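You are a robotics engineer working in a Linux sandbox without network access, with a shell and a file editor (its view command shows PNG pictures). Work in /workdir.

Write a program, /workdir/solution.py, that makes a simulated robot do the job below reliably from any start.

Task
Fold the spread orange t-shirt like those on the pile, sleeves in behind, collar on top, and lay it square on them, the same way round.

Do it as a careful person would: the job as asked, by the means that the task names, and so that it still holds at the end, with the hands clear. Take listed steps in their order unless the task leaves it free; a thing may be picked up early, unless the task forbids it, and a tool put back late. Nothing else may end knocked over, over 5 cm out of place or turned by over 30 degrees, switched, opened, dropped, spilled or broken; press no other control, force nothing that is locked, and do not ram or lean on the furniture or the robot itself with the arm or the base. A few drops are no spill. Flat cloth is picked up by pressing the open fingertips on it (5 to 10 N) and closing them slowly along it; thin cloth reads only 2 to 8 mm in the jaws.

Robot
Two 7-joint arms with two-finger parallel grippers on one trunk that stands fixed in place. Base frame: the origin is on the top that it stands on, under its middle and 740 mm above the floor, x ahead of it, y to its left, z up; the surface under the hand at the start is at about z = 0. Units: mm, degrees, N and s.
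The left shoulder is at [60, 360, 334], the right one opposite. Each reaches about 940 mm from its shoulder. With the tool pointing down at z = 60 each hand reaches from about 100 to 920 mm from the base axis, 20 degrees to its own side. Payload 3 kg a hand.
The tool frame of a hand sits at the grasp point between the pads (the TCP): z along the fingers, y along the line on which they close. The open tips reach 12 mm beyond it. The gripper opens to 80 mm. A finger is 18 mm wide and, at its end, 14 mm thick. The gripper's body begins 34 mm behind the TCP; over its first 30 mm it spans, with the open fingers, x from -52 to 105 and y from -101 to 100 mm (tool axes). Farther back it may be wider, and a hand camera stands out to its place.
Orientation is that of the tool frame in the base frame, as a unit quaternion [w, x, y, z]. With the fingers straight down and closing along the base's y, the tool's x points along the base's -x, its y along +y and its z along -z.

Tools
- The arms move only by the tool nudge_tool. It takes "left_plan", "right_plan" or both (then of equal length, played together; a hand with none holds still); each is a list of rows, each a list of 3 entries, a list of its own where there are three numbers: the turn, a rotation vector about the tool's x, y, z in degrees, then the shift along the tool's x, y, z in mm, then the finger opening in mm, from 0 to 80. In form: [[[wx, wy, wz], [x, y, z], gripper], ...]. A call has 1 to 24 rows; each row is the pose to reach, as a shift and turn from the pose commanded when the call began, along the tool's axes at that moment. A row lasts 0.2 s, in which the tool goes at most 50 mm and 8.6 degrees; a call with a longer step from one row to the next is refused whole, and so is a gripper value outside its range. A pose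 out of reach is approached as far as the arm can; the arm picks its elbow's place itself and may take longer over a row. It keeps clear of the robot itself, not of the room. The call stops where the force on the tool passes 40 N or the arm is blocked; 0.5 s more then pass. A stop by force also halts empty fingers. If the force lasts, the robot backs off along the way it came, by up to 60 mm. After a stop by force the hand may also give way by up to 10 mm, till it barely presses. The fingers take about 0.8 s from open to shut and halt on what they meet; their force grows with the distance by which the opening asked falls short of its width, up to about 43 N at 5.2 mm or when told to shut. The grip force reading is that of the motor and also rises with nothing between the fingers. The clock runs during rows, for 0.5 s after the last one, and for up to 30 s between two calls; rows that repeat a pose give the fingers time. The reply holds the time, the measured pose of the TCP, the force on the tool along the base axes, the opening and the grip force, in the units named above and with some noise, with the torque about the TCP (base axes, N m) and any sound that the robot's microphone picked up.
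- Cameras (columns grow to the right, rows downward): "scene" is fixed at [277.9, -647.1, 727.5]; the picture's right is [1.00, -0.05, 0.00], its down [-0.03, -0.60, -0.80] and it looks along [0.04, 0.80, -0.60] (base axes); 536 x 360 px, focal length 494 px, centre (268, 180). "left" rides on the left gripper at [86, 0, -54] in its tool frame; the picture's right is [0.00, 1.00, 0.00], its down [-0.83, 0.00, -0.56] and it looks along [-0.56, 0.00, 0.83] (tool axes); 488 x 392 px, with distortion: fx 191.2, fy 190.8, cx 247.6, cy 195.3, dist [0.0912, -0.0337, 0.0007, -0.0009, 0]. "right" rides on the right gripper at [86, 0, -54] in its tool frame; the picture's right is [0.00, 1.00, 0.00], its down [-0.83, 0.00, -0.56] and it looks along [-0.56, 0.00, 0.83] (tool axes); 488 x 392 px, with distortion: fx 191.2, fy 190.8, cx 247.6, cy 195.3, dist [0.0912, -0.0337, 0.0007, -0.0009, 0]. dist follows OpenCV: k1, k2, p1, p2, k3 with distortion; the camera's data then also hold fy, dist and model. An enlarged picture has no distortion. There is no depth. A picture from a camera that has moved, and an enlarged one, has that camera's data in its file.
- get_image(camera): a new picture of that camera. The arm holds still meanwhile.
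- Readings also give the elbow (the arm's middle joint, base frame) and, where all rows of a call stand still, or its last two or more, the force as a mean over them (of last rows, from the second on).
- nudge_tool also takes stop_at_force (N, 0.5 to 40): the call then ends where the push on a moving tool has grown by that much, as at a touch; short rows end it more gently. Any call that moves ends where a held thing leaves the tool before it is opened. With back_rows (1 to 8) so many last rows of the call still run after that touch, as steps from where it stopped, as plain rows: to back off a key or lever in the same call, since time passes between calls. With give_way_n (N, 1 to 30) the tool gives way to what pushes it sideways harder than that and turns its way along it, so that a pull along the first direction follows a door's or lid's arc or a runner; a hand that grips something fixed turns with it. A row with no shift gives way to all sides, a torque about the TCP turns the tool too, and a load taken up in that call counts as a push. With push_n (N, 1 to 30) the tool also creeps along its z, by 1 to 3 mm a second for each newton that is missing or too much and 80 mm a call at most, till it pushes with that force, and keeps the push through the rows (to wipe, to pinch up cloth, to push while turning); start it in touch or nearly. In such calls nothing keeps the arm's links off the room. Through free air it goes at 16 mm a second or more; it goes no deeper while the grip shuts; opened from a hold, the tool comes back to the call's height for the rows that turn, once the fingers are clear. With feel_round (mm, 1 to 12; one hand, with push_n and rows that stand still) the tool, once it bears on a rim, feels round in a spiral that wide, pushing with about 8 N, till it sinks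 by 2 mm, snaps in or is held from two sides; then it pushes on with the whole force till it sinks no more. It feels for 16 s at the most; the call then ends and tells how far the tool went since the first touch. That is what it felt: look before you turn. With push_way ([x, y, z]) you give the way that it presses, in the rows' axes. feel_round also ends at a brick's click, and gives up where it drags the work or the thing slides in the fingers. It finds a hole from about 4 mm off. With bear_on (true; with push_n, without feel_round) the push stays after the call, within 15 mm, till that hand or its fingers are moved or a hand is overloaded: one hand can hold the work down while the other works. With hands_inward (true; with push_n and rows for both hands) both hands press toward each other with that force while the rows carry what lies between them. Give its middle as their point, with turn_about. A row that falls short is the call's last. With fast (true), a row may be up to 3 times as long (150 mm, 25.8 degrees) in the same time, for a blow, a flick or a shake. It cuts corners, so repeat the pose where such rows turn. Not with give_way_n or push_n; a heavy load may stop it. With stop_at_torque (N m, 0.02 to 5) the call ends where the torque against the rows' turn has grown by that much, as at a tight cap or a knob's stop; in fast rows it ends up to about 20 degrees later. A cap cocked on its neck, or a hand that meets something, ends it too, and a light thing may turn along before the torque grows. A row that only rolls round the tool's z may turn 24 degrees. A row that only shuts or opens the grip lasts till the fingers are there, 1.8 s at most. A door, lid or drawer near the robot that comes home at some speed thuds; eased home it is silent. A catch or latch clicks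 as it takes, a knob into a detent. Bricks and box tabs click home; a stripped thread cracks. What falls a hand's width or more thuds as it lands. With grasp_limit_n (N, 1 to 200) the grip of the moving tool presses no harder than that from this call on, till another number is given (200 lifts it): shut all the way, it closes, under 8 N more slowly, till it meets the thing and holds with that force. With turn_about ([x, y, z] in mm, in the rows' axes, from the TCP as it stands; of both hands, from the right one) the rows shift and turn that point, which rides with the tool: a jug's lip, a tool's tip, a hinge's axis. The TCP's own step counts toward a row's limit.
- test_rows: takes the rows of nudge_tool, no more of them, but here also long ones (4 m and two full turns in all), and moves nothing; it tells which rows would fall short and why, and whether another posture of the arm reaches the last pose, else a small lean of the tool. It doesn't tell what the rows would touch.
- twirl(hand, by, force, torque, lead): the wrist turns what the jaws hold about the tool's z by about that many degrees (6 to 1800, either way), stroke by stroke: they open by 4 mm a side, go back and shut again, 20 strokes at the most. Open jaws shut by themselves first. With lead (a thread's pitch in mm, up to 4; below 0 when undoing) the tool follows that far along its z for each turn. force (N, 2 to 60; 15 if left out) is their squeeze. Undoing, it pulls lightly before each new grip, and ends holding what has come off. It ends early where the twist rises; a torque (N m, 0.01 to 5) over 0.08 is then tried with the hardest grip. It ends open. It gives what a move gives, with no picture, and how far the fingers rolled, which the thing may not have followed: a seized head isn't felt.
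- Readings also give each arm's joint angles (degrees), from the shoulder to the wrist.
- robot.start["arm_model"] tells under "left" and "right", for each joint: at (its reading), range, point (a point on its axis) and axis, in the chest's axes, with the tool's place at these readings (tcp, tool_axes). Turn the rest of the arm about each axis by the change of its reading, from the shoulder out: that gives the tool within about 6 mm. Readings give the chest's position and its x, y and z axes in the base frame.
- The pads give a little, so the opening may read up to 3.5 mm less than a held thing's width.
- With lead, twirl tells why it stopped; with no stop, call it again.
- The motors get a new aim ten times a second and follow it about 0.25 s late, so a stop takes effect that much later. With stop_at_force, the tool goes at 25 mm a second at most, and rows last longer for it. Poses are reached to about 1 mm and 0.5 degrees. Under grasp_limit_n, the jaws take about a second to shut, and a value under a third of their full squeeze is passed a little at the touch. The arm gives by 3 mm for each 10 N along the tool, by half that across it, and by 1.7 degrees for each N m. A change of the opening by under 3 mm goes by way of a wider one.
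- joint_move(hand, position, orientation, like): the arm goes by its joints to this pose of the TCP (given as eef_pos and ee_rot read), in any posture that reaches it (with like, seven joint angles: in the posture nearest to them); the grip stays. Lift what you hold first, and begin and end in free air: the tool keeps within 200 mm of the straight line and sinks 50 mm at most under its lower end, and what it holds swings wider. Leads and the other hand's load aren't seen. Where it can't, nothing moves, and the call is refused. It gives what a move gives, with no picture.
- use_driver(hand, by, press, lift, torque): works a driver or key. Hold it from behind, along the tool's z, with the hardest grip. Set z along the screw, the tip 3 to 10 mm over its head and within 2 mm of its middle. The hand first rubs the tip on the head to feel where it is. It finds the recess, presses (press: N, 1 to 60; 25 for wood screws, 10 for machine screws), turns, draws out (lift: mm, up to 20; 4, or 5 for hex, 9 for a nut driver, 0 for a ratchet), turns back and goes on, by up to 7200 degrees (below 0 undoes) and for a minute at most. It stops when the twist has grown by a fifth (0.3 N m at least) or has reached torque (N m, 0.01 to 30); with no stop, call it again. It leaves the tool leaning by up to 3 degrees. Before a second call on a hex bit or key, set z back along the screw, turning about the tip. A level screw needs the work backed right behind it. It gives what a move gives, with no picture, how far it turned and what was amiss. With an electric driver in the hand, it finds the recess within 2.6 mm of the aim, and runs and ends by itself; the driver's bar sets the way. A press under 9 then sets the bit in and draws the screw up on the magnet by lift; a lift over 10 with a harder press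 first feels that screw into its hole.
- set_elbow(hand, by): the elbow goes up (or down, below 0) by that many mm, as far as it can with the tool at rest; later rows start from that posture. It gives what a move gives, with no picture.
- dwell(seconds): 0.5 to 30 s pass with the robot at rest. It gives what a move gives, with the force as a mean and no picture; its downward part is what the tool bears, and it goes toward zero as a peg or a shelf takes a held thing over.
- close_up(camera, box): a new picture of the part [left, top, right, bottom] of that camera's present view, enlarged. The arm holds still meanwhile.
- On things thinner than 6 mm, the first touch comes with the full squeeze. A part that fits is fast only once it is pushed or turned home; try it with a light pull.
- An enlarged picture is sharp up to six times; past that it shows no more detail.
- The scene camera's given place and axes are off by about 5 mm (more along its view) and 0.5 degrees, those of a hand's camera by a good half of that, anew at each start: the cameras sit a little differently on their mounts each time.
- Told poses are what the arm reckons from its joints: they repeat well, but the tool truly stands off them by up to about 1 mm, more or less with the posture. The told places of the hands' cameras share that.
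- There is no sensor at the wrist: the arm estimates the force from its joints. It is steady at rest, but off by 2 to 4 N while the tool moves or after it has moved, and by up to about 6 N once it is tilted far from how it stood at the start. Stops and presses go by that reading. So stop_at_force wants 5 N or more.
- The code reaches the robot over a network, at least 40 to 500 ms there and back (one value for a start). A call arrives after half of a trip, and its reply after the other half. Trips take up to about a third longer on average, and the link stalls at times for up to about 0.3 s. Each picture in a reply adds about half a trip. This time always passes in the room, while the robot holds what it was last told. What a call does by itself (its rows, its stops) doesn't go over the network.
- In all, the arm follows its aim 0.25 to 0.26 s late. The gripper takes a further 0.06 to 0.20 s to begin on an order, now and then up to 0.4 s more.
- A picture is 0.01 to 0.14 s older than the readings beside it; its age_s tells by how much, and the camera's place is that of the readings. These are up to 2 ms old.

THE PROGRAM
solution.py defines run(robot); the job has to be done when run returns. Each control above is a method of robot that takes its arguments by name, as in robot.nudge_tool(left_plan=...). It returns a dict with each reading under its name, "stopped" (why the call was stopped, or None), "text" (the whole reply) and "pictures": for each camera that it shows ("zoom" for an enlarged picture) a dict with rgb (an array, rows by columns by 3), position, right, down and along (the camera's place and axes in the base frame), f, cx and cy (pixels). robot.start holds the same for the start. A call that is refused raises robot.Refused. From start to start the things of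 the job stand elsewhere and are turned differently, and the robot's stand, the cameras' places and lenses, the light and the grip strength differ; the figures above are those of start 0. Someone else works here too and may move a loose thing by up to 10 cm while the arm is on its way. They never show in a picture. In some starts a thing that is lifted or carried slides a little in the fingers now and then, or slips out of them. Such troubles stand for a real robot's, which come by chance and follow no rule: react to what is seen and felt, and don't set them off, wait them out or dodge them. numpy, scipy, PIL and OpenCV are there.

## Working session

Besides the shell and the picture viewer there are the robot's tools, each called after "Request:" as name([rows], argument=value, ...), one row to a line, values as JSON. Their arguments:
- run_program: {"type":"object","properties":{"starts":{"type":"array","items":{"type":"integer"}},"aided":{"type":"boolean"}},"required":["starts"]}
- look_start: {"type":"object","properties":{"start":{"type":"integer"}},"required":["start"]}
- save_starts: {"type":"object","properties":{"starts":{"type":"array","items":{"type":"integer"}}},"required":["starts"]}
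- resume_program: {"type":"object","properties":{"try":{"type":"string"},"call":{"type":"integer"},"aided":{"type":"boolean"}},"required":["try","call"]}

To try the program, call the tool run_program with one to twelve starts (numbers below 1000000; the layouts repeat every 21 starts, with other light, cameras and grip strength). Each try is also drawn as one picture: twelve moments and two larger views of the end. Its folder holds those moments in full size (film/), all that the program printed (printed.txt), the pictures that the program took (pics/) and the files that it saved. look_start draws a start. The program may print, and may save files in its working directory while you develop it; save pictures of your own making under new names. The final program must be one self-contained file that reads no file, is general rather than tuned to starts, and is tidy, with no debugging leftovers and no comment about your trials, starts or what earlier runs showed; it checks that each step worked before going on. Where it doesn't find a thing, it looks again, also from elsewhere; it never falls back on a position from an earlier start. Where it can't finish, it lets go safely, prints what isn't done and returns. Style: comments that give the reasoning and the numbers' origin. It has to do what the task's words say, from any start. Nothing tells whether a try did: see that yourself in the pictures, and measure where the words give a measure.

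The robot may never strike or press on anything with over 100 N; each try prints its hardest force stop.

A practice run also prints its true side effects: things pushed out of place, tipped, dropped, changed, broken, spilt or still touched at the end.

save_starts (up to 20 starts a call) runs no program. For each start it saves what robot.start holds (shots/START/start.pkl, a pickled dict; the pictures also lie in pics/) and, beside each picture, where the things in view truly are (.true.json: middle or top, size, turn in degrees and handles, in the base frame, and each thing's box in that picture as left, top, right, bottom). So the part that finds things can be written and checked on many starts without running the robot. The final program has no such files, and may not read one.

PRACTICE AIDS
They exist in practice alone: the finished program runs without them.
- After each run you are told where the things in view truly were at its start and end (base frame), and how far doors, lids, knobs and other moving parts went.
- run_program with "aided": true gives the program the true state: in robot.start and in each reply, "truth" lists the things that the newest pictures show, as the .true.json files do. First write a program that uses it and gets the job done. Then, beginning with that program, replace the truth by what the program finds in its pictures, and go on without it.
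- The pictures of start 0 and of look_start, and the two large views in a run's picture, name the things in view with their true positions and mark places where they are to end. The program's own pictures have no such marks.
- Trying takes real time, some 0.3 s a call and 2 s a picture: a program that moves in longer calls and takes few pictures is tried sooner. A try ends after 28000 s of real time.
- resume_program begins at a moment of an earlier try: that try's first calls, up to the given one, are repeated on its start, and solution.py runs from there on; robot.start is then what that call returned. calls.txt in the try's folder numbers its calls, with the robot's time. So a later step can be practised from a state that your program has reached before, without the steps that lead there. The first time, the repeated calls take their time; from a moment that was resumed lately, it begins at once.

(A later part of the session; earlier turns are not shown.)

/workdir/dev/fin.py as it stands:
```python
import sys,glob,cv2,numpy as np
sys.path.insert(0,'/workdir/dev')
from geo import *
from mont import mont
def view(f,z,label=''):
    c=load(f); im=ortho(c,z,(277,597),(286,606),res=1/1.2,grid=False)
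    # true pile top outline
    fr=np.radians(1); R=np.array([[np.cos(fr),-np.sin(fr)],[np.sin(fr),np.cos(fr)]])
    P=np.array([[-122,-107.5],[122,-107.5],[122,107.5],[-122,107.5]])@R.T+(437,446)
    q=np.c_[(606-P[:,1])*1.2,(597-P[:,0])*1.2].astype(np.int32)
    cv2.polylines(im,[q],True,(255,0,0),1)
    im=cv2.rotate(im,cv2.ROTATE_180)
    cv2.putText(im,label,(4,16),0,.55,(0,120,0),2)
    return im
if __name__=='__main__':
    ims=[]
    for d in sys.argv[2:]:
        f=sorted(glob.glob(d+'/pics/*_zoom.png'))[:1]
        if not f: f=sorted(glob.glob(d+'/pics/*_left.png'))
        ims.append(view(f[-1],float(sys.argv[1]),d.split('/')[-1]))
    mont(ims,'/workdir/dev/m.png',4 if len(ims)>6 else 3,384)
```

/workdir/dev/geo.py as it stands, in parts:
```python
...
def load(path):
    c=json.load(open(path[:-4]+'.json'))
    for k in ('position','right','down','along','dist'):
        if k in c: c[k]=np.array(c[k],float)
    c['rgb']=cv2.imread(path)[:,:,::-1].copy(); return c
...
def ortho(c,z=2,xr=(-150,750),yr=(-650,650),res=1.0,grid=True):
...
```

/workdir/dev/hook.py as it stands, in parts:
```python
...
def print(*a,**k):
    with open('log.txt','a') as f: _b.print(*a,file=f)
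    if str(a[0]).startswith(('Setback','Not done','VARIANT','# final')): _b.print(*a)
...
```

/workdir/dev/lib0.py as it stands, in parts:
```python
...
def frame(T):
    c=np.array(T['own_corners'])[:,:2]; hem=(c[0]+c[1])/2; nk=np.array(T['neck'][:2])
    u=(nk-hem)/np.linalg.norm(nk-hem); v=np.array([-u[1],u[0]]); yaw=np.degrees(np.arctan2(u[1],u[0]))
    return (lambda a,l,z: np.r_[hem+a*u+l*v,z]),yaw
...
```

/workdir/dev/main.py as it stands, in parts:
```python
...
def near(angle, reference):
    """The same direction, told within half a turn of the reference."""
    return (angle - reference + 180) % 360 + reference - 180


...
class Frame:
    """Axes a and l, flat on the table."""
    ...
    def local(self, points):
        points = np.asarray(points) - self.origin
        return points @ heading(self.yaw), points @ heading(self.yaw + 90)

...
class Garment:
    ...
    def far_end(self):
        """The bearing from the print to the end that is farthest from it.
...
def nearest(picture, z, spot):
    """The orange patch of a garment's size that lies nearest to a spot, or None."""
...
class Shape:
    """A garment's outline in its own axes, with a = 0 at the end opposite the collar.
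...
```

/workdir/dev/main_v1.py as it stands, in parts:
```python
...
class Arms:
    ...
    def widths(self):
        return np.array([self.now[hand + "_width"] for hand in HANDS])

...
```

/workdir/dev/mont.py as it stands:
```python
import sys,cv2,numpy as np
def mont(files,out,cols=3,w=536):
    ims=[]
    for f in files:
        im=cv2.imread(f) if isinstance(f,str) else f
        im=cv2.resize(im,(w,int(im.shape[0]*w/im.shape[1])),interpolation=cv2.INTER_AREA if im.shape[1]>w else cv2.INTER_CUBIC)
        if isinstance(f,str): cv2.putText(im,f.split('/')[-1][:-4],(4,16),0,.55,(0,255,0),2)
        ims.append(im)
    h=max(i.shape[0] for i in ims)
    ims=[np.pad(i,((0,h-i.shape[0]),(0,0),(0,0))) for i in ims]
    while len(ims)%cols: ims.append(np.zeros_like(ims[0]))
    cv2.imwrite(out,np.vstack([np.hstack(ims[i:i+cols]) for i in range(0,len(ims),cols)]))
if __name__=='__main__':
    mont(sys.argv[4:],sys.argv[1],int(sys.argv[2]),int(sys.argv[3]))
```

Request:
run_program(starts=[1012,1013,1014,1015,1016,1017,1018,1019,1020], aided=false)

```text
start 1012: the program ran to its end; ended at 178 s after 91 calls; force stops 0; side effects: none; picture: runs/037_start1012/film.png
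truly, at the start (base frame, mm): spread orange t-shirt middle [319.0, -55.0, 2.0], its own corners (two of the hem, then the upper outer ends) [[50.0, 112.0, 2.0], [70.0, -252.0, 3.0], [461.0, -322.0, 3.0], [430.0, 226.0, 3.0]], the middle of its top edge [543.0, -43.0, 2.0], 100% lying open; folded orange t-shirt middle [437.0, 446.0, 31.0], turned 91.0 degrees; folded orange t-shirt middle [440.0, 442.0, 10.0], turned 89.0 degrees
truly, at the end (base frame, mm): spread orange t-shirt middle [445.0, 449.0, 54.0], its own corners (two of the hem, then the upper outer ends) [[323.0, 411.0, 50.0], [319.0, 488.0, 52.0], [409.0, 435.0, 46.0], [393.0, 476.0, 57.0]], the middle of its top edge [329.0, 450.0, 52.0], 27% lying open; folded orange t-shirt middle [437.0, 446.0, 31.0], turned 91.0 degrees; folded orange t-shirt middle [440.0, 442.0, 10.0], turned 89.0 degrees
The shirt lies folded on the pile.

start 1013: the program ran to its end; ended at 153 s after 81 calls; force stops 0; side effects: none; picture: runs/037_start1013/film.png
truly, at the start (base frame, mm): spread orange t-shirt middle [366.0, -11.0, 2.0], its own corners (two of the hem, then the upper outer ends) [[80.0, 128.0, 2.0], [139.0, -232.0, 3.0], [535.0, -261.0, 3.0], [447.0, 281.0, 3.0]], the middle of its top edge [587.0, 25.0, 2.0], 100% lying open; folded orange t-shirt middle [437.0, 446.0, 31.0], turned 91.0 degrees; folded orange t-shirt middle [440.0, 442.0, 10.0], turned 89.0 degrees
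truly, at the end (base frame, mm): spread orange t-shirt middle [447.0, 447.0, 54.0], its own corners (two of the hem, then the upper outer ends) [[312.0, 388.0, 59.0], [323.0, 488.0, 51.0], [400.0, 456.0, 46.0], [419.0, 497.0, 56.0]], the middle of its top edge [330.0, 441.0, 56.0], 27% lying open; folded orange t-shirt middle [437.0, 446.0, 31.0], turned 91.0 degrees; folded orange t-shirt middle [440.0, 442.0, 10.0], turned 89.0 degrees
The shirt lies folded on the pile.

start 1014: the program ran to its end; ended at 148 s after 84 calls; force stops 0; side effects: none; picture: runs/037_start1014/film.png
truly, at the start (base frame, mm): spread orange t-shirt middle [311.0, -55.0, 2.0], its own corners (two of the hem, then the upper outer ends) [[57.0, 135.0, 2.0], [46.0, -229.0, 3.0], [429.0, -334.0, 3.0], [446.0, 215.0, 3.0]], the middle of its top edge [535.0, -62.0, 2.0], 100% lying open; folded orange t-shirt middle [437.0, 446.0, 31.0], turned 91.0 degrees; folded orange t-shirt middle [440.0, 442.0, 10.0], turned 89.0 degrees
truly, at the end (base frame, mm): spread orange t-shirt middle [446.0, 449.0, 55.0], its own corners (two of the hem, then the upper outer ends) [[318.0, 401.0, 56.0], [323.0, 483.0, 49.0], [411.0, 425.0, 47.0], [427.0, 466.0, 53.0]], the middle of its top edge [332.0, 440.0, 56.0], 27% lying open
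The shirt lies folded on the pile.

start 1015: the program ran to its end; ended at 183 s after 92 calls; force stops 0; side effects: none; picture: runs/037_start1015/film.png
truly, at the start (base frame, mm): spread orange t-shirt middle [366.0, -12.0, 2.0], its own corners (two of the hem, then the upper outer ends) [[98.0, 158.0, 2.0], [115.0, -206.0, 3.0], [506.0, -280.0, 3.0], [480.0, 268.0, 3.0]], the middle of its top edge [590.0, -1.0, 2.0], 100% lying open; folded orange t-shirt middle [437.0, 446.0, 31.0], turned 91.0 degrees; folded orange t-shirt middle [440.0, 442.0, 10.0], turned 89.0 degrees
truly, at the end (base frame, mm): spread orange t-shirt middle [450.0, 443.0, 53.0], its own corners (two of the hem, then the upper outer ends) [[317.0, 394.0, 57.0], [320.0, 497.0, 53.0], [402.0, 441.0, 47.0], [410.0, 479.0, 54.0]], the middle of its top edge [336.0, 432.0, 56.0], 28% lying open; folded orange t-shirt middle [437.0, 446.0, 31.0], turned 91.0 degrees; folded orange t-shirt middle [440.0, 442.0, 10.0], turned 89.0 degrees
The shirt lies folded on the pile.

start 1016: the program ran to its end; ended at 165 s after 89 calls; force stops 0; side effects: none; picture: runs/037_start1016/film.png
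truly, at the start (base frame, mm): spread orange t-shirt middle [307.0, -22.0, 2.0], its own corners (two of the hem, then the upper outer ends) [[49.0, 162.0, 2.0], [46.0, -203.0, 3.0], [432.0, -297.0, 3.0], [436.0, 251.0, 3.0]], the middle of its top edge [531.0, -24.0, 2.0], 100% lying open; folded orange t-shirt middle [437.0, 446.0, 31.0], turned 91.0 degrees; folded orange t-shirt middle [440.0, 442.0, 10.0], turned 89.0 degrees
truly, at the end (base frame, mm): spread orange t-shirt middle [441.0, 446.0, 54.0], its own corners (two of the hem, then the upper outer ends) [[314.0, 389.0, 50.0], [315.0, 486.0, 54.0], [395.0, 460.0, 48.0], [402.0, 478.0, 59.0]], the middle of its top edge [326.0, 450.0, 56.0], 27% lying open; folded orange t-shirt middle [437.0, 446.0, 31.0], turned 91.0 degrees; folded orange t-shirt middle [440.0, 442.0, 10.0], turned 89.0 degrees
The shirt lies folded on the pile.

start 1017: the program ran to its end; ended at 180 s after 92 calls; force stops 0; side effects: none; picture: runs/037_start1017/film.png
truly, at the start (base frame, mm): spread orange t-shirt middle [302.0, -63.0, 2.0], its own corners (two of the hem, then the upper outer ends) [[60.0, 143.0, 2.0], [27.0, -220.0, 3.0], [403.0, -348.0, 3.0], [454.0, 199.0, 3.0]], the middle of its top edge [525.0, -84.0, 2.0], 100% lying open; folded orange t-shirt middle [437.0, 446.0, 31.0], turned 91.0 degrees; folded orange t-shirt middle [440.0, 442.0, 10.0], turned 89.0 degrees
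truly, at the end (base frame, mm): spread orange t-shirt middle [448.0, 449.0, 53.0], its own corners (two of the hem, then the upper outer ends) [[327.0, 413.0, 46.0], [321.0, 491.0, 52.0], [408.0, 416.0, 57.0], [403.0, 480.0, 54.0]], the middle of its top edge [332.0, 446.0, 50.0], 28% lying open
The shirt lies folded on the pile.

start 1018: the program ran to its end; ended at 197 s after 93 calls; force stops 0; side effects: none; picture: runs/037_start1018/film.png
truly, at the start (base frame, mm): spread orange t-shirt middle [343.0, -13.0, 2.0], its own corners (two of the hem, then the upper outer ends) [[75.0, 157.0, 2.0], [93.0, -207.0, 3.0], [483.0, -280.0, 3.0], [456.0, 268.0, 3.0]], the middle of its top edge [567.0, -2.0, 2.0], 100% lying open; folded orange t-shirt middle [437.0, 446.0, 31.0], turned 91.0 degrees; folded orange t-shirt middle [440.0, 442.0, 10.0], turned 89.0 degrees
truly, at the end (base frame, mm): spread orange t-shirt middle [452.0, 457.0, 56.0], its own corners (two of the hem, then the upper outer ends) [[327.0, 401.0, 45.0], [321.0, 535.0, 51.0], [398.0, 423.0, 47.0], [420.0, 479.0, 65.0]], the middle of its top edge [340.0, 455.0, 55.0], 27% lying open; folded orange t-shirt middle [437.0, 446.0, 31.0], turned 91.0 degrees; folded orange t-shirt middle [440.0, 442.0, 10.0], turned 89.0 degrees
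The shirt lies folded on the pile.

start 1019: the program ran to its end; ended at 155 s after 81 calls; force stops 0; side effects: none; picture: runs/037_start1019/film.png
truly, at the start (base frame, mm): spread orange t-shirt middle [295.0, -31.0, 2.0], its own corners (two of the hem, then the upper outer ends) [[40.0, 157.0, 2.0], [31.0, -207.0, 3.0], [415.0, -309.0, 3.0], [428.0, 240.0, 3.0]], the middle of its top edge [519.0, -37.0, 2.0], 100% lying open; folded orange t-shirt middle [437.0, 446.0, 31.0], turned 91.0 degrees; folded orange t-shirt middle [440.0, 442.0, 10.0], turned 89.0 degrees
truly, at the end (base frame, mm): spread orange t-shirt middle [444.0, 446.0, 53.0], its own corners (two of the hem, then the upper outer ends) [[317.0, 383.0, 55.0], [311.0, 503.0, 50.0], [406.0, 444.0, 47.0], [412.0, 491.0, 61.0]], the middle of its top edge [330.0, 450.0, 55.0], 28% lying open; folded orange t-shirt middle [437.0, 446.0, 31.0], turned 91.0 degrees; folded orange t-shirt middle [440.0, 442.0, 10.0], turned 89.0 degrees
The shirt lies folded on the pile.

start 1020: the program ran to its end; ended at 168 s after 83 calls; force stops 0; side effects: none; picture: runs/037_start1020/film.png
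truly, at the start (base frame, mm): spread orange t-shirt middle [354.0, 7.0, 2.0], its own corners (two of the hem, then the upper outer ends) [[77.0, 162.0, 2.0], [114.0, -201.0, 3.0], [508.0, -253.0, 3.0], [452.0, 293.0, 3.0]], the middle of its top edge [577.0, 30.0, 2.0], 100% lying open; folded orange t-shirt middle [437.0, 446.0, 31.0], turned 91.0 degrees; folded orange t-shirt middle [440.0, 442.0, 10.0], turned 89.0 degrees
truly, at the end (base frame, mm): spread orange t-shirt middle [446.0, 447.0, 53.0], its own corners (two of the hem, then the upper outer ends) [[315.0, 397.0, 55.0], [315.0, 492.0, 57.0], [407.0, 438.0, 48.0], [407.0, 484.0, 60.0]], the middle of its top edge [332.0, 441.0, 57.0], 27% lying open; folded orange t-shirt middle [437.0, 446.0, 31.0], turned 91.0 degrees; folded orange t-shirt middle [440.0, 442.0, 10.0], turned 89.0 degrees
The shirt lies folded on the pile.
```

```bash
cd /workdir && python3 dev/fin.py 52 runs/037_start* && python3 dev/meas.py runs/037_start* && grep -l Setback runs/03[67]_start*/printed.txt; cat dev/meas.py; ls runs/037_start1018 runs/037_start1018/film
```

```text
012 size 249 x 221 (d +5 +6) out: collar -2 fold +7 -y -4 +y +10 widths [214 219 215 208 198] minrect [221. 249.] 89.2
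013 size 261 x 223 (d +17 +8) out: collar +9 fold +8 -y -2 +y +10 widths [220 222 214 209 203] minrect [224. 255.] 86.3
014 size 246 x 217 (d +2 +2) out: collar -0 fold +2 -y +3 +y -2 widths [215 212 208 202 195] minrect [217. 245.] 89.9
015 size 253 x 223 (d +9 +8) out: collar +2 fold +8 -y +6 +y +1 widths [216 219 218 211 200] minrect [221. 252.] 87.8
016 size 243 x 213 (d -1 -2) out: collar +10 fold -11 -y -2 +y +0 widths [210 208 209 199 197] minrect [212. 244.] 89.5
017 size 249 x 219 (d +5 +4) out: collar +2 fold +3 -y -3 +y +7 widths [208 216 218 209 203] minrect [249. 219.] 0.3
018 size 242 x 227 (d -2 +12) out: collar -10 fold +7 -y +0 +y +11 widths [205 220 217 203 196] minrect [241. 227.] 0.5
019 size 245 x 221 (d +1 +6) out: collar -0 fold +1 -y -0 +y +6 widths [220 214 207 206 200] minrect [221. 244.] 89.5
020 size 247 x 218 (d +3 +3) out: collar +2 fold +1 -y +1 +y +1 widths [213 216 208 201 199] minrect [246. 218.] 1.0
"""measure end state vs true pile box (244 x 215 at 437,446, turned 1 deg) from last left picture"""
import sys,glob,cv2,numpy as np
sys.path.insert(0,'/workdir/dev')
from geo import *
for d in sys.argv[1:]:
    f=sorted(glob.glob(d+'/pics/*_left.png'))[-1]
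    c=load(f); res=0.5
    im=ortho(c,52,(277,597),(286,606),res=res,grid=False).astype(np.float32)
    s=(im[...,2]-im[...,1])/(im.sum(2)+20)
    m=(cv2.GaussianBlur(s,(0,0),1)>0.125).astype(np.uint8)
    ct=max(cv2.findContours(m,cv2.RETR_EXTERNAL,cv2.CHAIN_APPROX_NONE)[0],key=cv2.contourArea)[:,0].astype(float)
    P=np.c_[597-ct[:,1]*res,606-ct[:,0]*res]-(437,446)
    t=np.radians(1); x=P@[np.cos(t),np.sin(t)]; y=P@[-np.sin(t),np.cos(t)]
    w=[np.ptp(y[abs(x-a)<1.5]) for a in (-85,-40,0,40,100)]
    r=cv2.minAreaRect(np.c_[x,y].astype(np.float32))
    print(d[-3:],f'size {np.ptp(x):.0f} x {np.ptp(y):.0f} (d {np.ptp(x)-244:+.0f} {np.ptp(y)-215:+.0f}) out: collar {-122-x.min():+.0f} fold {x.max()-122:+.0f} -y {-107.5-y.min():+.0f} +y {y.max()-107.5:+.0f}','widths',np.round(w).astype(int),'minrect',np.round(r[1]),round(r[2],1))
runs/037_start1018:
calls.txt
film
film.png
pics
printed.txt
solution.py

runs/037_start1018/film:
00_0s.png
01_15s.png
02_36s.png
03_50s.png
04_61s.png
05_81s.png
06_97s.png
07_120s.png
08_136s.png
09_152s.png
10_182s.png
11_197s.png
```

View /workdir/dev/m.png

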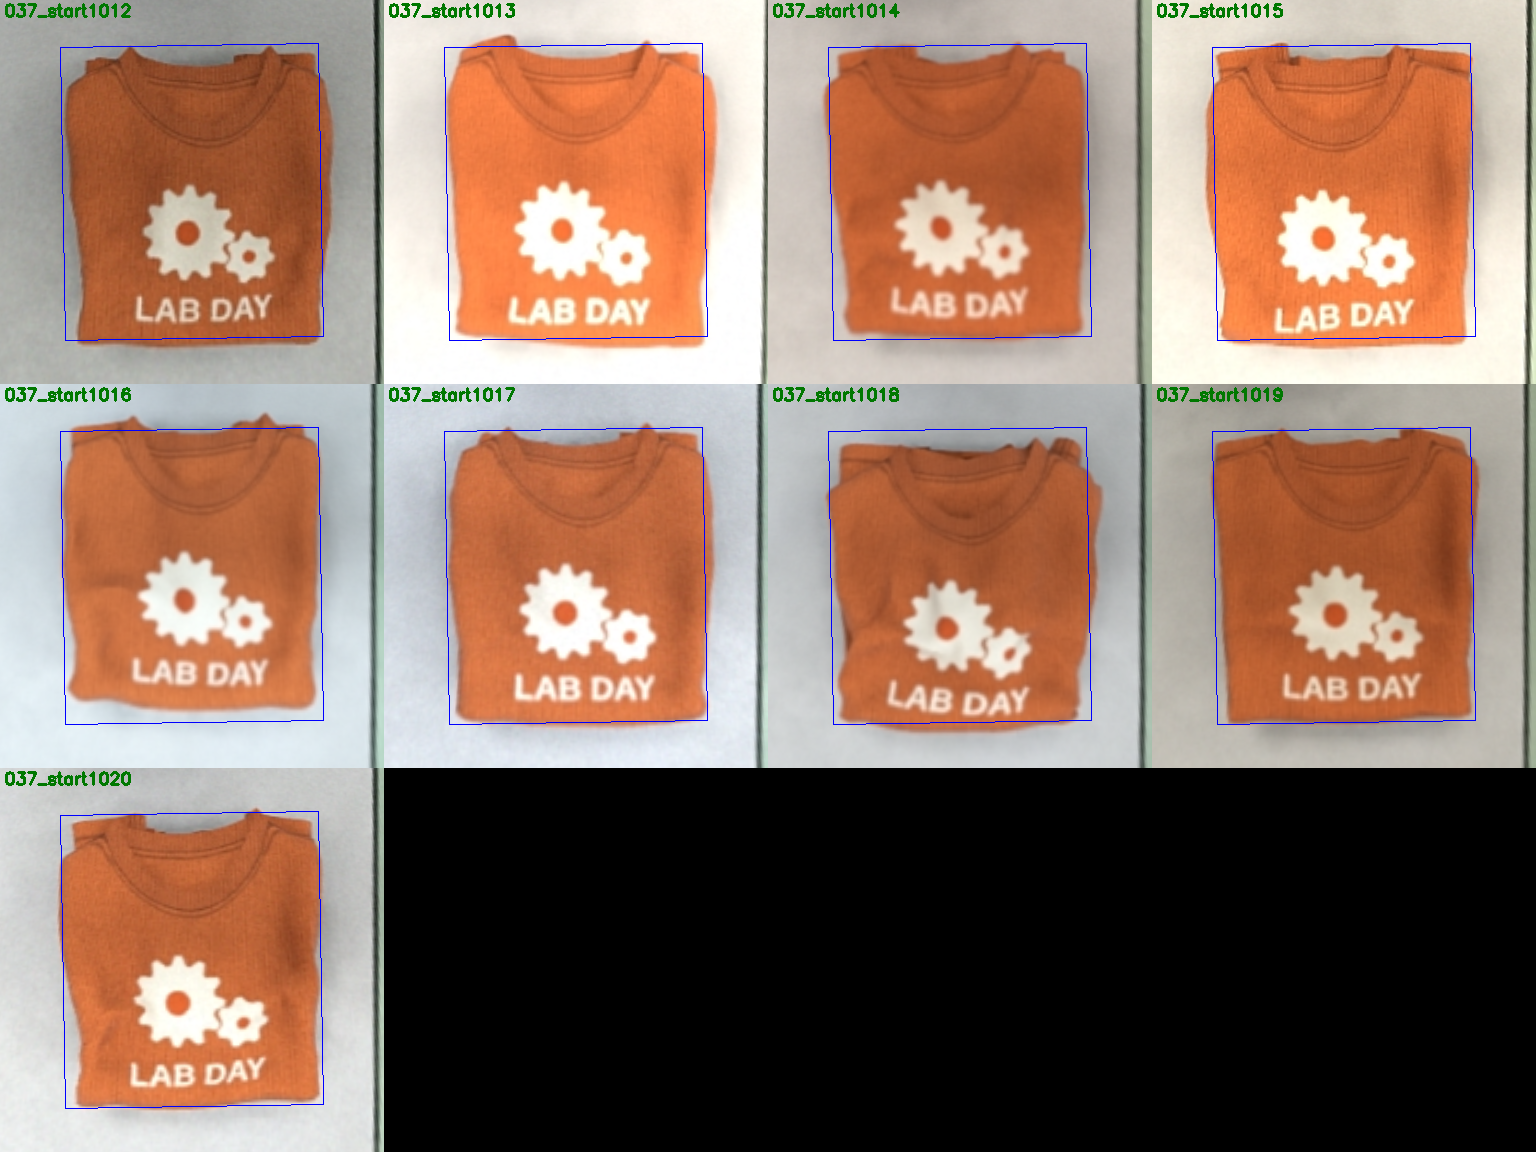

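View /workdir/runs/037_start1018/film.png

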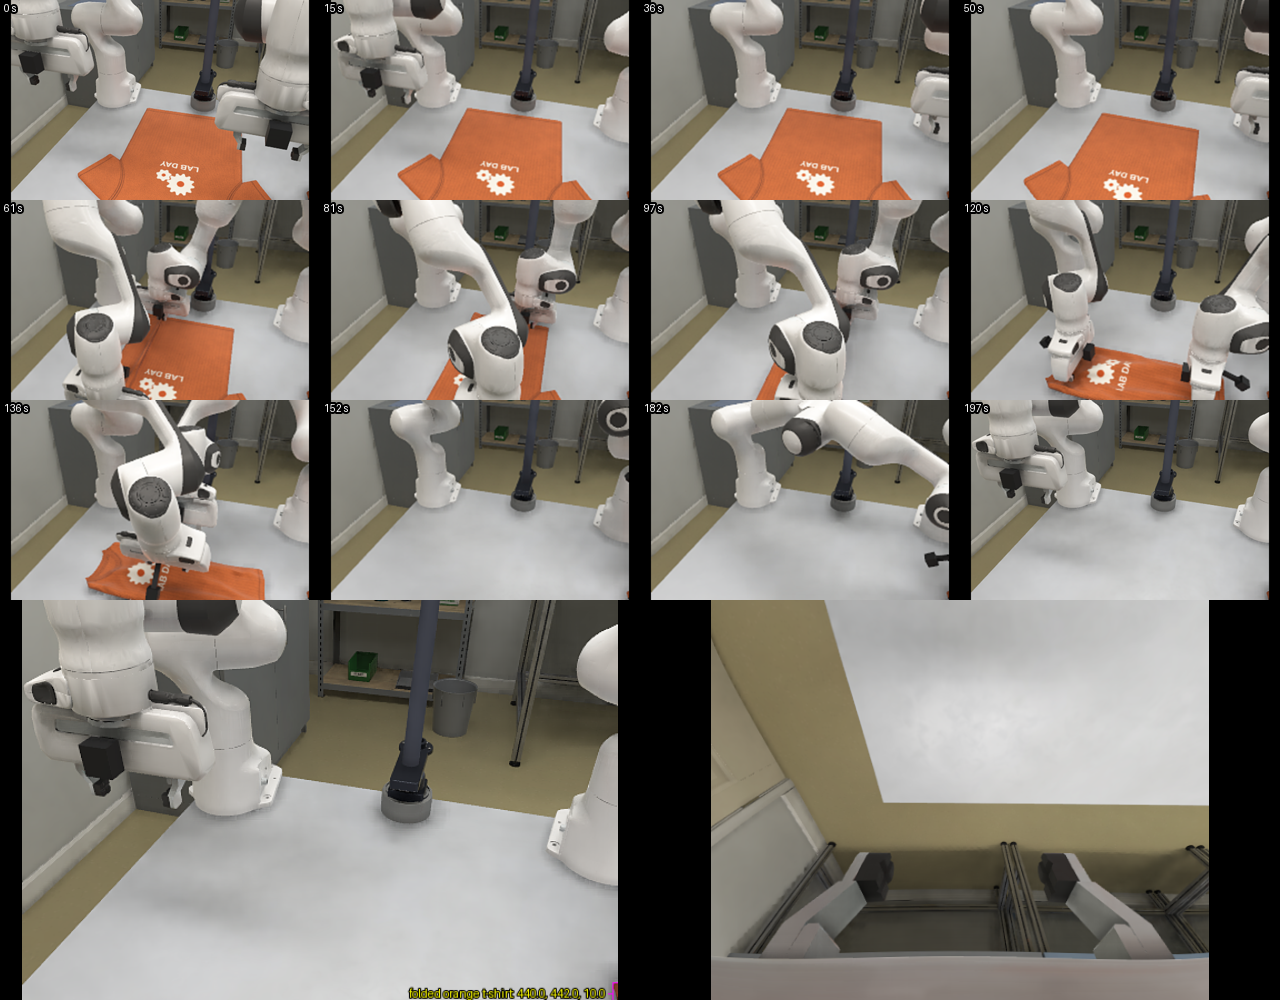

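```bash
cd /workdir && ls runs/037_start1018/pics | grep png; cat runs/037_start1018/calls.txt | cut -c1-170; cat runs/037_start1018/printed.txt; cat dev/geo.py; cat dev/fin.py; ls dev
```

```text
000_left.png
000_right.png
000_scene.png
002_right.png
005_right.png
008_left.png
010_left.png
012_left.png
015_left.png
018_left.png
020_left.png
023_right.png
025_left.png
033_right.png
035_left.png
048_right.png
050_left.png
064_right.png
068_left.png
076_right.png
079_left.png
083_left.png
092_left.png
105_left.png
118_left.png
1 2.3 s nudge_tool
2 2.6 s get_image
3 8.5 s nudge_tool
4 8.8 s get_image
5 14.6 s nudge_tool
6 14.9 s get_image
7 16.5 s nudge_tool
8 16.9 s get_image
9 19.1 s nudge_tool
10 19.4 s get_image
11 22.8 s nudge_tool
12 23.2 s get_image
13 29.0 s nudge_tool
14 29.3 s get_image
15 32.8 s nudge_tool
16 33.1 s get_image
17 35.7 s nudge_tool
18 36.1 s get_image
19 39.3 s nudge_tool
20 39.6 s get_image
21 41.4 s nudge_tool
22 42.8 s nudge_tool
23 44.8 s nudge_tool
24 46.0 s nudge_tool
25 50.2 s nudge_tool
26 50.5 s get_image
27 55.1 s nudge_tool
28 55.4 s get_image
29 57.2 s nudge_tool
30 58.6 s nudge_tool
31 61.4 s nudge_tool
32 65.2 s nudge_tool
33 69.0 s nudge_tool
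34 70.4 s nudge_tool
35 71.8 s nudge_tool
36 75.2 s nudge_tool
37 75.5 s get_image
38 79.0 s nudge_tool
39 79.4 s get_image
40 81.0 s nudge_tool
41 82.5 s nudge_tool
42 84.0 s nudge_tool
43 89.8 s nudge_tool
44 92.8 s nudge_tool
45 96.7 s nudge_tool
46 98.1 s nudge_tool
47 99.4 s nudge_tool
48 102.6 s nudge_tool
49 102.9 s get_image
50 106.6 s nudge_tool
51 110.0 s nudge_tool
52 110.3 s get_image
53 112.0 s nudge_tool
54 113.4 s nudge_tool
55 114.9 s nudge_tool
56 119.9 s nudge_tool
57 121.3 s nudge_tool
58 125.0 s nudge_tool
59 125.3 s get_image
60 128.2 s nudge_tool
61 128.5 s get_image
62 132.4 s nudge_tool
63 136.2 s nudge_tool
64 136.5 s get_image
65 138.2 s nudge_tool
66 139.6 s nudge_tool
67 141.1 s nudge_tool
68 143.7 s nudge_tool
69 146.9 s nudge_tool
70 152.5 s nudge_tool
71 152.8 s get_image
72 153.3 s test_rows
73 153.7 s test_rows
74 154.0 s test_rows
75 154.5 s test_rows
76 156.7 s nudge_tool
77 161.1 s nudge_tool
78 164.8 s nudge_tool
79 166.4 s nudge_tool
80 168.4 s nudge_tool
81 172.7 s nudge_tool
82 173.0 s get_image
83 173.7 s test_rows
84 179.7 s nudge_tool
85 180.8 s nudge_tool
86 182.3 s nudge_tool
87 183.7 s nudge_tool
88 185.1 s nudge_tool
89 187.5 s nudge_tool
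90 189.7 s nudge_tool
91 192.8 s nudge_tool
92 196.7 s nudge_tool
93 197.1 s get_image
The shirt lies folded on the pile.
import json,cv2,numpy as np
def load(path):
    c=json.load(open(path[:-4]+'.json'))
    for k in ('position','right','down','along','dist'):
        if k in c: c[k]=np.array(c[k],float)
    c['rgb']=cv2.imread(path)[:,:,::-1].copy(); return c
def project(c,P):
    d=np.asarray(P,float)-c['position']
    z=d@c['along']; x=(d@c['right'])/z; y=(d@c['down'])/z
    ok=z>1
    if c.get('dist') is not None:
        k1,k2,p1,p2,k3=c['dist']; r2=x*x+y*y; ok=ok&(r2<2.8)
        s=1+k1*r2+k2*r2*r2+k3*r2**3
        x,y=x*s+2*p1*x*y+p2*(r2+2*x*x),y*s+p1*(r2+2*y*y)+2*p2*x*y
    u=c['f']*x+c['cx']; v=c.get('fy',c['f'])*y+c['cy']
    return np.where(ok,u,-99),np.where(ok,v,-99)
def ortho(c,z=2,xr=(-150,750),yr=(-650,650),res=1.0,grid=True):
    xs=np.arange(xr[1],xr[0],-res); ys=np.arange(yr[1],yr[0],-res)
    X,Y=np.meshgrid(xs,ys,indexing='ij')
    u,v=project(c,np.dstack([X,Y,np.full_like(X,z,dtype=float)]))
    im=cv2.remap(c['rgb'],(u-.5).astype('f4'),(v-.5).astype('f4'),cv2.INTER_LINEAR)[:,:,::-1].copy()
    if grid:
        o=im.copy()
        for x in range(-200,900,100):
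            r=int((xr[1]-x)/res); cv2.line(o,(0,r),(5000,r),(255,0,0),1); cv2.putText(im,str(x),(2,r-2),0,.45,(255,0,0),1);cv2.putText(o,str(x),(2,r-2),0,.45,(255,0,0),1)
        for y in range(-700,800,100):
            r=int((yr[1]-y)/res); cv2.line(o,(r,0),(r,5000),(255,0,0),1); cv2.putText(im,str(y),(r+2,12),0,.45,(255,0,0),1);cv2.putText(o,str(y),(r+2,12),0,.45,(255,0,0),1)
        im=cv2.addWeighted(im,.65,o,.35,0)
    return im
import sys,glob,cv2,numpy as np
sys.path.insert(0,'/workdir/dev')
from geo import *
from mont import mont
def view(f,z,label=''):
    c=load(f); im=ortho(c,z,(277,597),(286,606),res=1/1.2,grid=False)
    # true pile top outline
    fr=np.radians(1); R=np.array([[np.cos(fr),-np.sin(fr)],[np.sin(fr),np.cos(fr)]])
    P=np.array([[-122,-107.5],[122,-107.5],[122,107.5],[-122,107.5]])@R.T+(437,446)
    q=np.c_[(606-P[:,1])*1.2,(597-P[:,0])*1.2].astype(np.int32)
    cv2.polylines(im,[q],True,(255,0,0),1)
    im=cv2.rotate(im,cv2.ROTATE_180)
    cv2.putText(im,label,(4,16),0,.55,(0,120,0),2)
    return im
if __name__=='__main__':
    ims=[]
    for d in sys.argv[2:]:
        f=sorted(glob.glob(d+'/pics/*_zoom.png'))[:1]
        if not f: f=sorted(glob.glob(d+'/pics/*_left.png'))
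        ims.append(view(f[-1],float(sys.argv[1]),d.split('/')[-1]))
    mont(ims,'/workdir/dev/m.png',4 if len(ims)>6 else 3,384)
dbg.py
dry.py
e1.py
e2.py
e3.py
e4.py
e5.py
e6.py
e7.py
e8.py
e9.py
fin.py
geo.py
hook.py
hook_side.py
lay.py
lay2.py
levels.pkl
levels.py
lib0.py
m.png
m2.png
main.py
main_v1.py
main_v2.py
main_v3.py
main_v4.py
mainv.py
meas.py
mont.py
regress.py
scenes0.png
scenes1.png
scoreview.py
seq.py
t1.py
t2.py
t3.py
t4.py
tab.py
tuck1.py
var.py
vars.py
vis0.py
x.py
```

```bash
cd /workdir && cat > /tmp/s18.py <<'E'
import sys,cv2,numpy as np
sys.path.insert(0,'/workdir/dev')
from geo import *
from mont import mont
d='runs/037_start1018/pics/'
ims=[]
for n in ('033','048','064','076'):
    im=ortho(load(d+n+'_right.png'),4,(50,690),(-350,290),res=1/0.8,grid=False); cv2.putText(im,n,(4,16),0,.55,(0,120,0),2); ims.append(im)
for n in ('105','118'):
    im=ortho(load(d+n+'_left.png'),52,(277,597),(286,606),res=1/1.6,grid=False); cv2.putText(im,n,(4,16),0,.55,(0,120,0),2); ims.append(im)
mont(ims,'/workdir/dev/m.png',3,512)
E
python3 /tmp/s18.py; for r in runs/03[67]_start*; do echo -n "$r: "; python3 - $r <<'E'
import sys
L=[l.split() for l in open(sys.argv[1]+'/calls.txt')]
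t=[float(l[1]) for l in L if l[0].isdigit()]
print(len(t), 'long calls:',[(i+2,round(b-a,1)) for i,(a,b) in enumerate(zip(t,t[1:])) if b-a>5.2 and i>20])
E
done
```

```text
runs/036_start1000: 94 long calls: [(31, 5.8), (79, 6.3), (84, 6.7)]
runs/036_start1001: 90 long calls: [(31, 6.0), (34, 6.0), (42, 6.1), (67, 5.3), (82, 6.4)]
runs/036_start1002: 81 long calls: [(31, 5.6), (42, 5.7)]
runs/036_start1003: 91 long calls: [(34, 5.6), (83, 6.0)]
runs/036_start1004: 93 long calls: [(35, 5.8), (85, 6.9)]
runs/036_start1005: 90 long calls: [(31, 5.5), (42, 5.6), (82, 5.6)]
runs/036_start1006: 82 long calls: [(35, 5.8)]
runs/036_start1007: 83 long calls: [(32, 5.5)]
runs/036_start1008: 90 long calls: [(35, 5.8), (43, 5.8), (77, 5.7), (82, 6.0)]
runs/036_start1009: 83 long calls: [(37, 5.5), (45, 5.5)]
runs/036_start1010: 95 long calls: [(32, 5.7), (85, 6.3)]
runs/036_start1011: 92 long calls: [(31, 5.8), (34, 5.8), (42, 5.8), (66, 5.8), (78, 5.8), (83, 6.0)]
runs/037_start1012: 91 long calls: [(34, 5.7), (83, 6.1)]
runs/037_start1013: 81 long calls: [(32, 5.6), (43, 5.6)]
runs/037_start1014: 84 long calls: []
runs/037_start1015: 92 long calls: [(31, 5.7), (42, 5.6), (78, 5.8), (83, 5.6)]
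runs/037_start1016: 89 long calls: [(42, 5.6), (82, 6.7)]
runs/037_start1017: 92 long calls: [(32, 5.6), (35, 5.6), (43, 5.6), (83, 5.8)]
runs/037_start1018: 93 long calls: [(43, 5.8), (70, 5.6), (84, 6.0)]
runs/037_start1019: 81 long calls: [(34, 5.6), (42, 5.6)]
runs/037_start1020: 83 long calls: [(43, 5.7)]
```

View /workdir/dev/m.png

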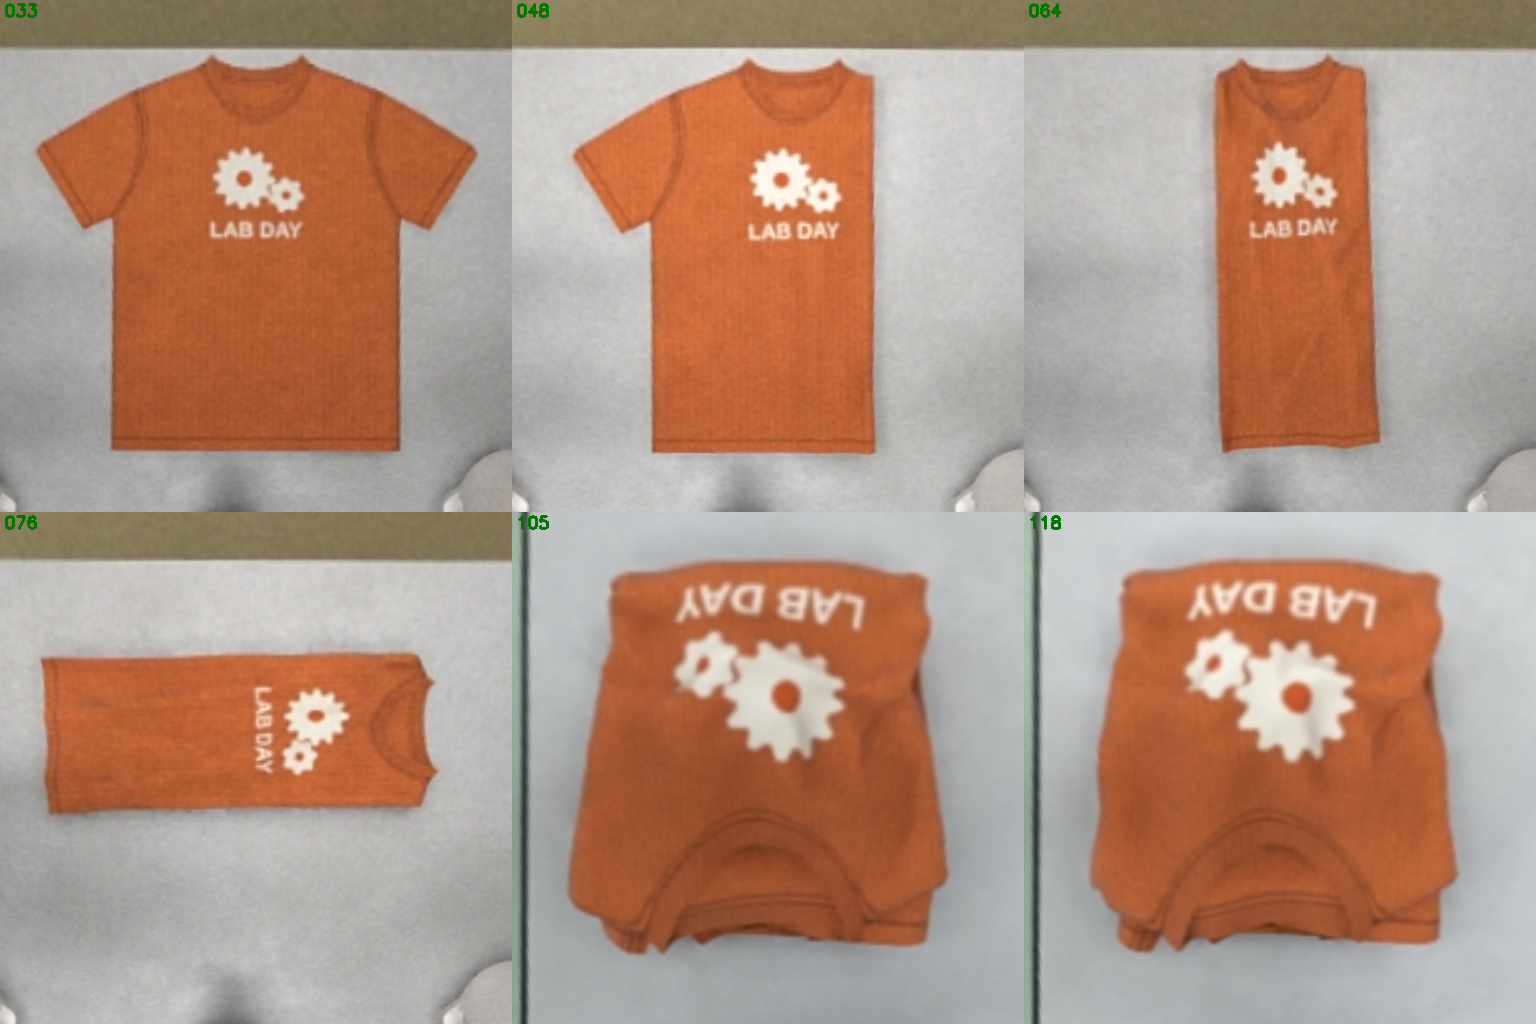

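```bash
cd /workdir && cat dev/hook.py dev/dbg.py dev/hook_side.py; cat dev/seq.py; cat dev/mont.py
```

```text
# ---- development only ----
import time as _time
import builtins as _b
def print(*a,**k):
    with open('log.txt','a') as f: _b.print(*a,file=f)
    if str(a[0]).startswith(('Setback','Not done','VARIANT','# final')): _b.print(*a)
class Spy:
    def __init__(s, robot): s.r = robot; s.start = robot.start; s.Refused = robot.Refused; s.n = 0; s.t0 = _time.time()
    def __getattr__(s, name):
        f = getattr(s.r, name)
        def g(**k):
            l = f(**k); s.n += 1
            if name == 'nudge_tool':
                print(f"[{s.n}] rows={len(k.get('left_plan') or k.get('right_plan'))} {'P' if 'push_n' in k else ''} t={l['t']} real={_time.time()-s.t0:.0f} {l['stopped'] or ''}",
                      *[f"| {np.round(l[h+'_eef_pos']).astype(int).tolist()} F{l[h+'_contact_force'][2]} w{l[h+'_width']} g{l[h+'_grasp_force']} J{np.round(l[h+'_joint angles']).astype(int).tolist()}" for h in HANDS],
                      *[x for x in l['text'].split('\n') if 'reach' in x or 'sound' in x or 'heard' in x], flush=True)
            elif name in ('get_image', 'close_up'):
                for t in l.get('truth', []):
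                    if 'own_corners' in t: print(f'[{s.n}]   truth', k['camera'], *[t[q] for q in ('centre', 'top_z', 'own_corners', 'neck')])
            return l
        return g
_run = run
def run(robot):
    spy = Spy(robot)
    if 'dev_run' in globals(): return dev_run(spy)
    _run(spy)

_drift=drift
def drift(*a,**k):
    r=_drift(*a,**k); print('# drift',r); return r
_Shape=Shape
class Shape(_Shape):
    def __init__(s,*a,**k):
        super().__init__(*a,**k); print(f'# shape {s.length:.0f} long origin {s.frame.origin.round(1)} yaw {s.frame.yaw:.1f}',s.widths.round()[::3],'logo',s.logo.round())
_lap=Job.look_at_pile
def look_at_pile(self):
    g,o=_lap(self); s=_Shape(g,self.pile.frame.yaw)
    print('# final over',o.round().astype(int).tolist(),'pile',round(self.pile.length),round(np.ptp(self.pile.l)),'yaw',round(s.frame.yaw-self.pile.frame.yaw,1),s.widths.round().astype(int)[::6],'out',round(abs(s.l).max()-np.median(s.widths)/2),'logo',(self.pile.frame.local(g.logo)-self.pile.logo).round(),f'rim {self.pile_rim:.0f}')
    self.robot.close_up(camera='left', box=[150, 10, 350, 240])
    return g,o
Job.look_at_pile=look_at_pile


# ---- development only ----
import time as _time
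import builtins as _b
def print(*a,**k):
    with open('log.txt','a') as f: _b.print(*a,file=f)
    if str(a[0]).startswith(('Setback','Not done','VARIANT','# final')): _b.print(*a)
class Spy:
    def __init__(s, robot): s.r = robot; s.start = robot.start; s.Refused = robot.Refused; s.n = 0; s.t0 = _time.time()
    def __getattr__(s, name):
        f = getattr(s.r, name)
        def g(**k):
            l = f(**k); s.n += 1
            if name == 'nudge_tool':
                print(f"[{s.n}] rows={len(k.get('left_plan') or k.get('right_plan'))} {'P' if 'push_n' in k else ''} t={l['t']} real={_time.time()-s.t0:.0f} {l['stopped'] or ''}",
                      *[f"| {np.round(l[h+'_eef_pos']).astype(int).tolist()} F{l[h+'_contact_force'][2]} w{l[h+'_width']} g{l[h+'_grasp_force']} J{np.round(l[h+'_joint angles']).astype(int).tolist()}" for h in HANDS],
                      *[x for x in l['text'].split('\n') if 'reach' in x or 'sound' in x or 'heard' in x], flush=True)
            elif name in ('get_image', 'close_up'):
                for t in l.get('truth', []):
                    if 'own_corners' in t: print(f'[{s.n}]   truth', k['camera'], *[t[q] for q in ('centre', 'top_z', 'own_corners', 'neck')])
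            return l
        return g
_run = run
def run(robot):
    spy = Spy(robot)
    if 'dev_run' in globals(): return dev_run(spy)
    _run(spy)
    spy.close_up(camera='left', box=[150, 10, 350, 240])
    try:
        A=Arms(spy); A.stay(80); l=A.station()[0]
        A.move([l,pose((437,120),200,90,-20)],[l,pose((437,235),112,90,-33)]); spy.close_up(camera='right', box=[114, 180, 374, 262])
    except Exception as e: print('side view failed',e)
import sys,glob,cv2,numpy as np
sys.path.insert(0,'/workdir/dev')
from fin import view
from mont import mont
ims=[]
for d in sys.argv[1:]:
    for f in sorted(glob.glob(d+'/pics/*_zoom.png')): ims.append(view(f,52,d[-3:]+' '+f.split('/')[-1][:3]))
mont(ims,'/workdir/dev/m.png',4 if len(ims)>6 and len(ims)%3 else 3,384)
import sys,cv2,numpy as np
def mont(files,out,cols=3,w=536):
    ims=[]
    for f in files:
        im=cv2.imread(f) if isinstance(f,str) else f
        im=cv2.resize(im,(w,int(im.shape[0]*w/im.shape[1])),interpolation=cv2.INTER_AREA if im.shape[1]>w else cv2.INTER_CUBIC)
        if isinstance(f,str): cv2.putText(im,f.split('/')[-1][:-4],(4,16),0,.55,(0,255,0),2)
        ims.append(im)
    h=max(i.shape[0] for i in ims)
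    ims=[np.pad(i,((0,h-i.shape[0]),(0,0),(0,0))) for i in ims]
    while len(ims)%cols: ims.append(np.zeros_like(ims[0]))
    cv2.imwrite(out,np.vstack([np.hstack(ims[i:i+cols]) for i in range(0,len(ims),cols)]))
if __name__=='__main__':
    mont(sys.argv[4:],sys.argv[1],int(sys.argv[2]),int(sys.argv[3]))
```

```bash
cd /workdir && cat > dev/strips.py <<'E'
import sys,glob,cv2,numpy as np
sys.path.insert(0,'/workdir/dev')
from geo import *
from mont import mont
import main as M
ims=[]
for d in sys.argv[1:]:
    fs=sorted(glob.glob(d+'/pics/*_right.png'))[3:]
    out=[]; strip=None
    for f in fs:
        c=load(f)
        g=M.nearest(c,4,np.array([340,-30.]))
        if g is None or g.logo is None: continue
        yaw=M.near(g.far_end()+180,0)
        _,l=M.Frame(g.logo,yaw).local(g.outline)
        ro,lo=np.array([-l.min(),l.max()])>207/2+50
        s=M.Shape(g,yaw,along=0.5 if ro==lo else 0)
        if not ro and lo: out.append(f'half: hem {s.frame.origin.round()} yaw {s.frame.yaw:.1f} w {s.widths[[0,8,14]].round()} logo {s.logo[1]:.0f}')
        if not ro and not lo:
            out.append(f'strip w {s.widths[[0,8,16,24]].round()} yaw {s.frame.yaw:.1f} len {s.length:.0f}')
            if strip is None: strip=c
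    print(d[-4:],' | '.join(out))
    if strip is not None:
        im=ortho(strip,4,(100,660),(-190,130),res=1/0.7,grid=False); cv2.putText(im,d[-4:],(4,16),0,.55,(0,120,0),2); ims.append(im)
n=7
while len(ims)%n: ims.append(ims[0]*0)
cv2.imwrite('/workdir/dev/m.png',np.vstack([np.hstack(ims[i:i+n]) for i in range(0,len(ims),n)]))
E
python3 dev/strips.py runs/03[67]_start*
```

```text
1000 half: hem [ 127. -155.] yaw -0.6 w [266. 269. 271.] logo 96 | strip w [206. 207. 201. 198.] yaw -0.2 len 492 | strip w [206. 208. 203. 200.] yaw -89.8 len 491
1001 half: hem [ 133. -168.] yaw 0.4 w [276. 277. 277.] logo 100 | strip w [202. 202. 197. 199.] yaw 1.1 len 491 | strip w [203. 202. 197. 203.] yaw -89.6 len 492
1002 half: hem [ 133. -176.] yaw 1.5 w [281. 278. 278.] logo 100 | strip w [198. 199. 196. 200.] yaw 1.4 len 497 | strip w [198. 198. 195. 202.] yaw -89.7 len 499
1003 half: hem [ 127. -166.] yaw 0.4 w [278. 280. 279.] logo 101 | strip w [205. 203. 199. 202.] yaw 0.6 len 491 | strip w [206. 203. 199. 203.] yaw -89.9 len 492
1004 half: hem [ 130. -169.] yaw 0.5 w [276. 277. 278.] logo 100 | strip w [201. 203. 200. 200.] yaw 0.8 len 497 | strip w [201. 202. 200. 203.] yaw -89.3 len 497
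1005 half: hem [ 131. -168.] yaw 0.7 w [276. 277. 277.] logo 100 | strip w [198. 199. 197. 198.] yaw 0.5 len 489 | strip w [201. 197. 196. 203.] yaw -89.9 len 489
1006 half: hem [ 131. -171.] yaw 0.4 w [275. 278. 278.] logo 102 | strip w [200. 202. 200. 199.] yaw 0.8 len 490 | strip w [202. 201. 199. 203.] yaw -89.7 len 490
1007 half: hem [ 136. -169.] yaw 0.8 w [273. 277. 277.] logo 101 | strip w [202. 201. 194. 195.] yaw 1.7 len 490 | strip w [203. 200. 193. 198.] yaw -89.5 len 491
1008 half: hem [ 126. -168.] yaw 0.7 w [279. 279. 278.] logo 101 | strip w [197. 199. 197. 198.] yaw 0.1 len 492 | strip w [197. 199. 196. 200.] yaw -90.0 len 494
1009 half: hem [ 134. -167.] yaw 0.8 w [278. 278. 278.] logo 100 | strip w [203. 204. 198. 199.] yaw 1.3 len 496 | strip w [202. 202. 197. 199.] yaw -89.8 len 495
1010 half: hem [ 131. -172.] yaw 0.6 w [274. 276. 276.] logo 100 | strip w [210. 207. 203. 203.] yaw 0.1 len 491 | strip w [209. 206. 203. 206.] yaw -89.7 len 491
1011 half: hem [ 125. -171.] yaw 0.5 w [279. 277. 278.] logo 101 | strip w [212. 204. 203. 203.] yaw 0.2 len 496 | strip w [211. 205. 202. 207.] yaw -89.7 len 498
1012 half: hem [ 132. -174.] yaw 1.0 w [276. 276. 277.] logo 100 | strip w [205. 199. 197. 196.] yaw 1.6 len 492 | strip w [205. 200. 196. 199.] yaw -89.5 len 494
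1013 half: hem [ 132. -174.] yaw 1.2 w [277. 280. 280.] logo 102 | strip w [199. 201. 198. 200.] yaw 1.3 len 492 | strip w [198. 199. 197. 202.] yaw -89.5 len 493
1014 half: hem [ 128. -174.] yaw 0.8 w [282. 284. 284.] logo 104 | strip w [205. 201. 197. 197.] yaw 0.0 len 499 | strip w [207. 200. 197. 199.] yaw -89.9 len 500
1015 half: hem [ 127. -158.] yaw -0.8 w [277. 278. 278.] logo 100 | strip w [205. 204. 199. 198.] yaw -0.3 len 494 | strip w [206. 204. 199. 201.] yaw -89.8 len 496
1016 half: hem [ 133. -159.] yaw 0.0 w [272. 273. 272.] logo 94 | strip w [203. 201. 198. 197.] yaw 0.2 len 493 | strip w [203. 202. 200. 200.] yaw -89.8 len 492
1017 half: hem [ 132. -172.] yaw 1.0 w [275. 278. 279.] logo 101 | strip w [204. 204. 200. 197.] yaw 1.5 len 495 | strip w [206. 204. 199. 201.] yaw -89.7 len 495
1018 half: hem [ 124. -160.] yaw -0.0 w [276. 274. 275.] logo 100 | strip w [195. 192. 187. 186.] yaw 1.5 len 487 | strip w [192. 187. 187. 189.] yaw -89.0 len 488
1019 half: hem [ 131. -165.] yaw -0.0 w [274. 278. 278.] logo 100 | strip w [203. 203. 199. 200.] yaw 1.0 len 496 | strip w [205. 204. 200. 204.] yaw -89.5 len 494
1020 half: hem [ 124. -170.] yaw 0.0 w [282. 282. 282.] logo 102 | strip w [201. 203. 200. 202.] yaw -0.5 len 501 | strip w [197. 202. 199. 202.] yaw -89.7 len 502
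```

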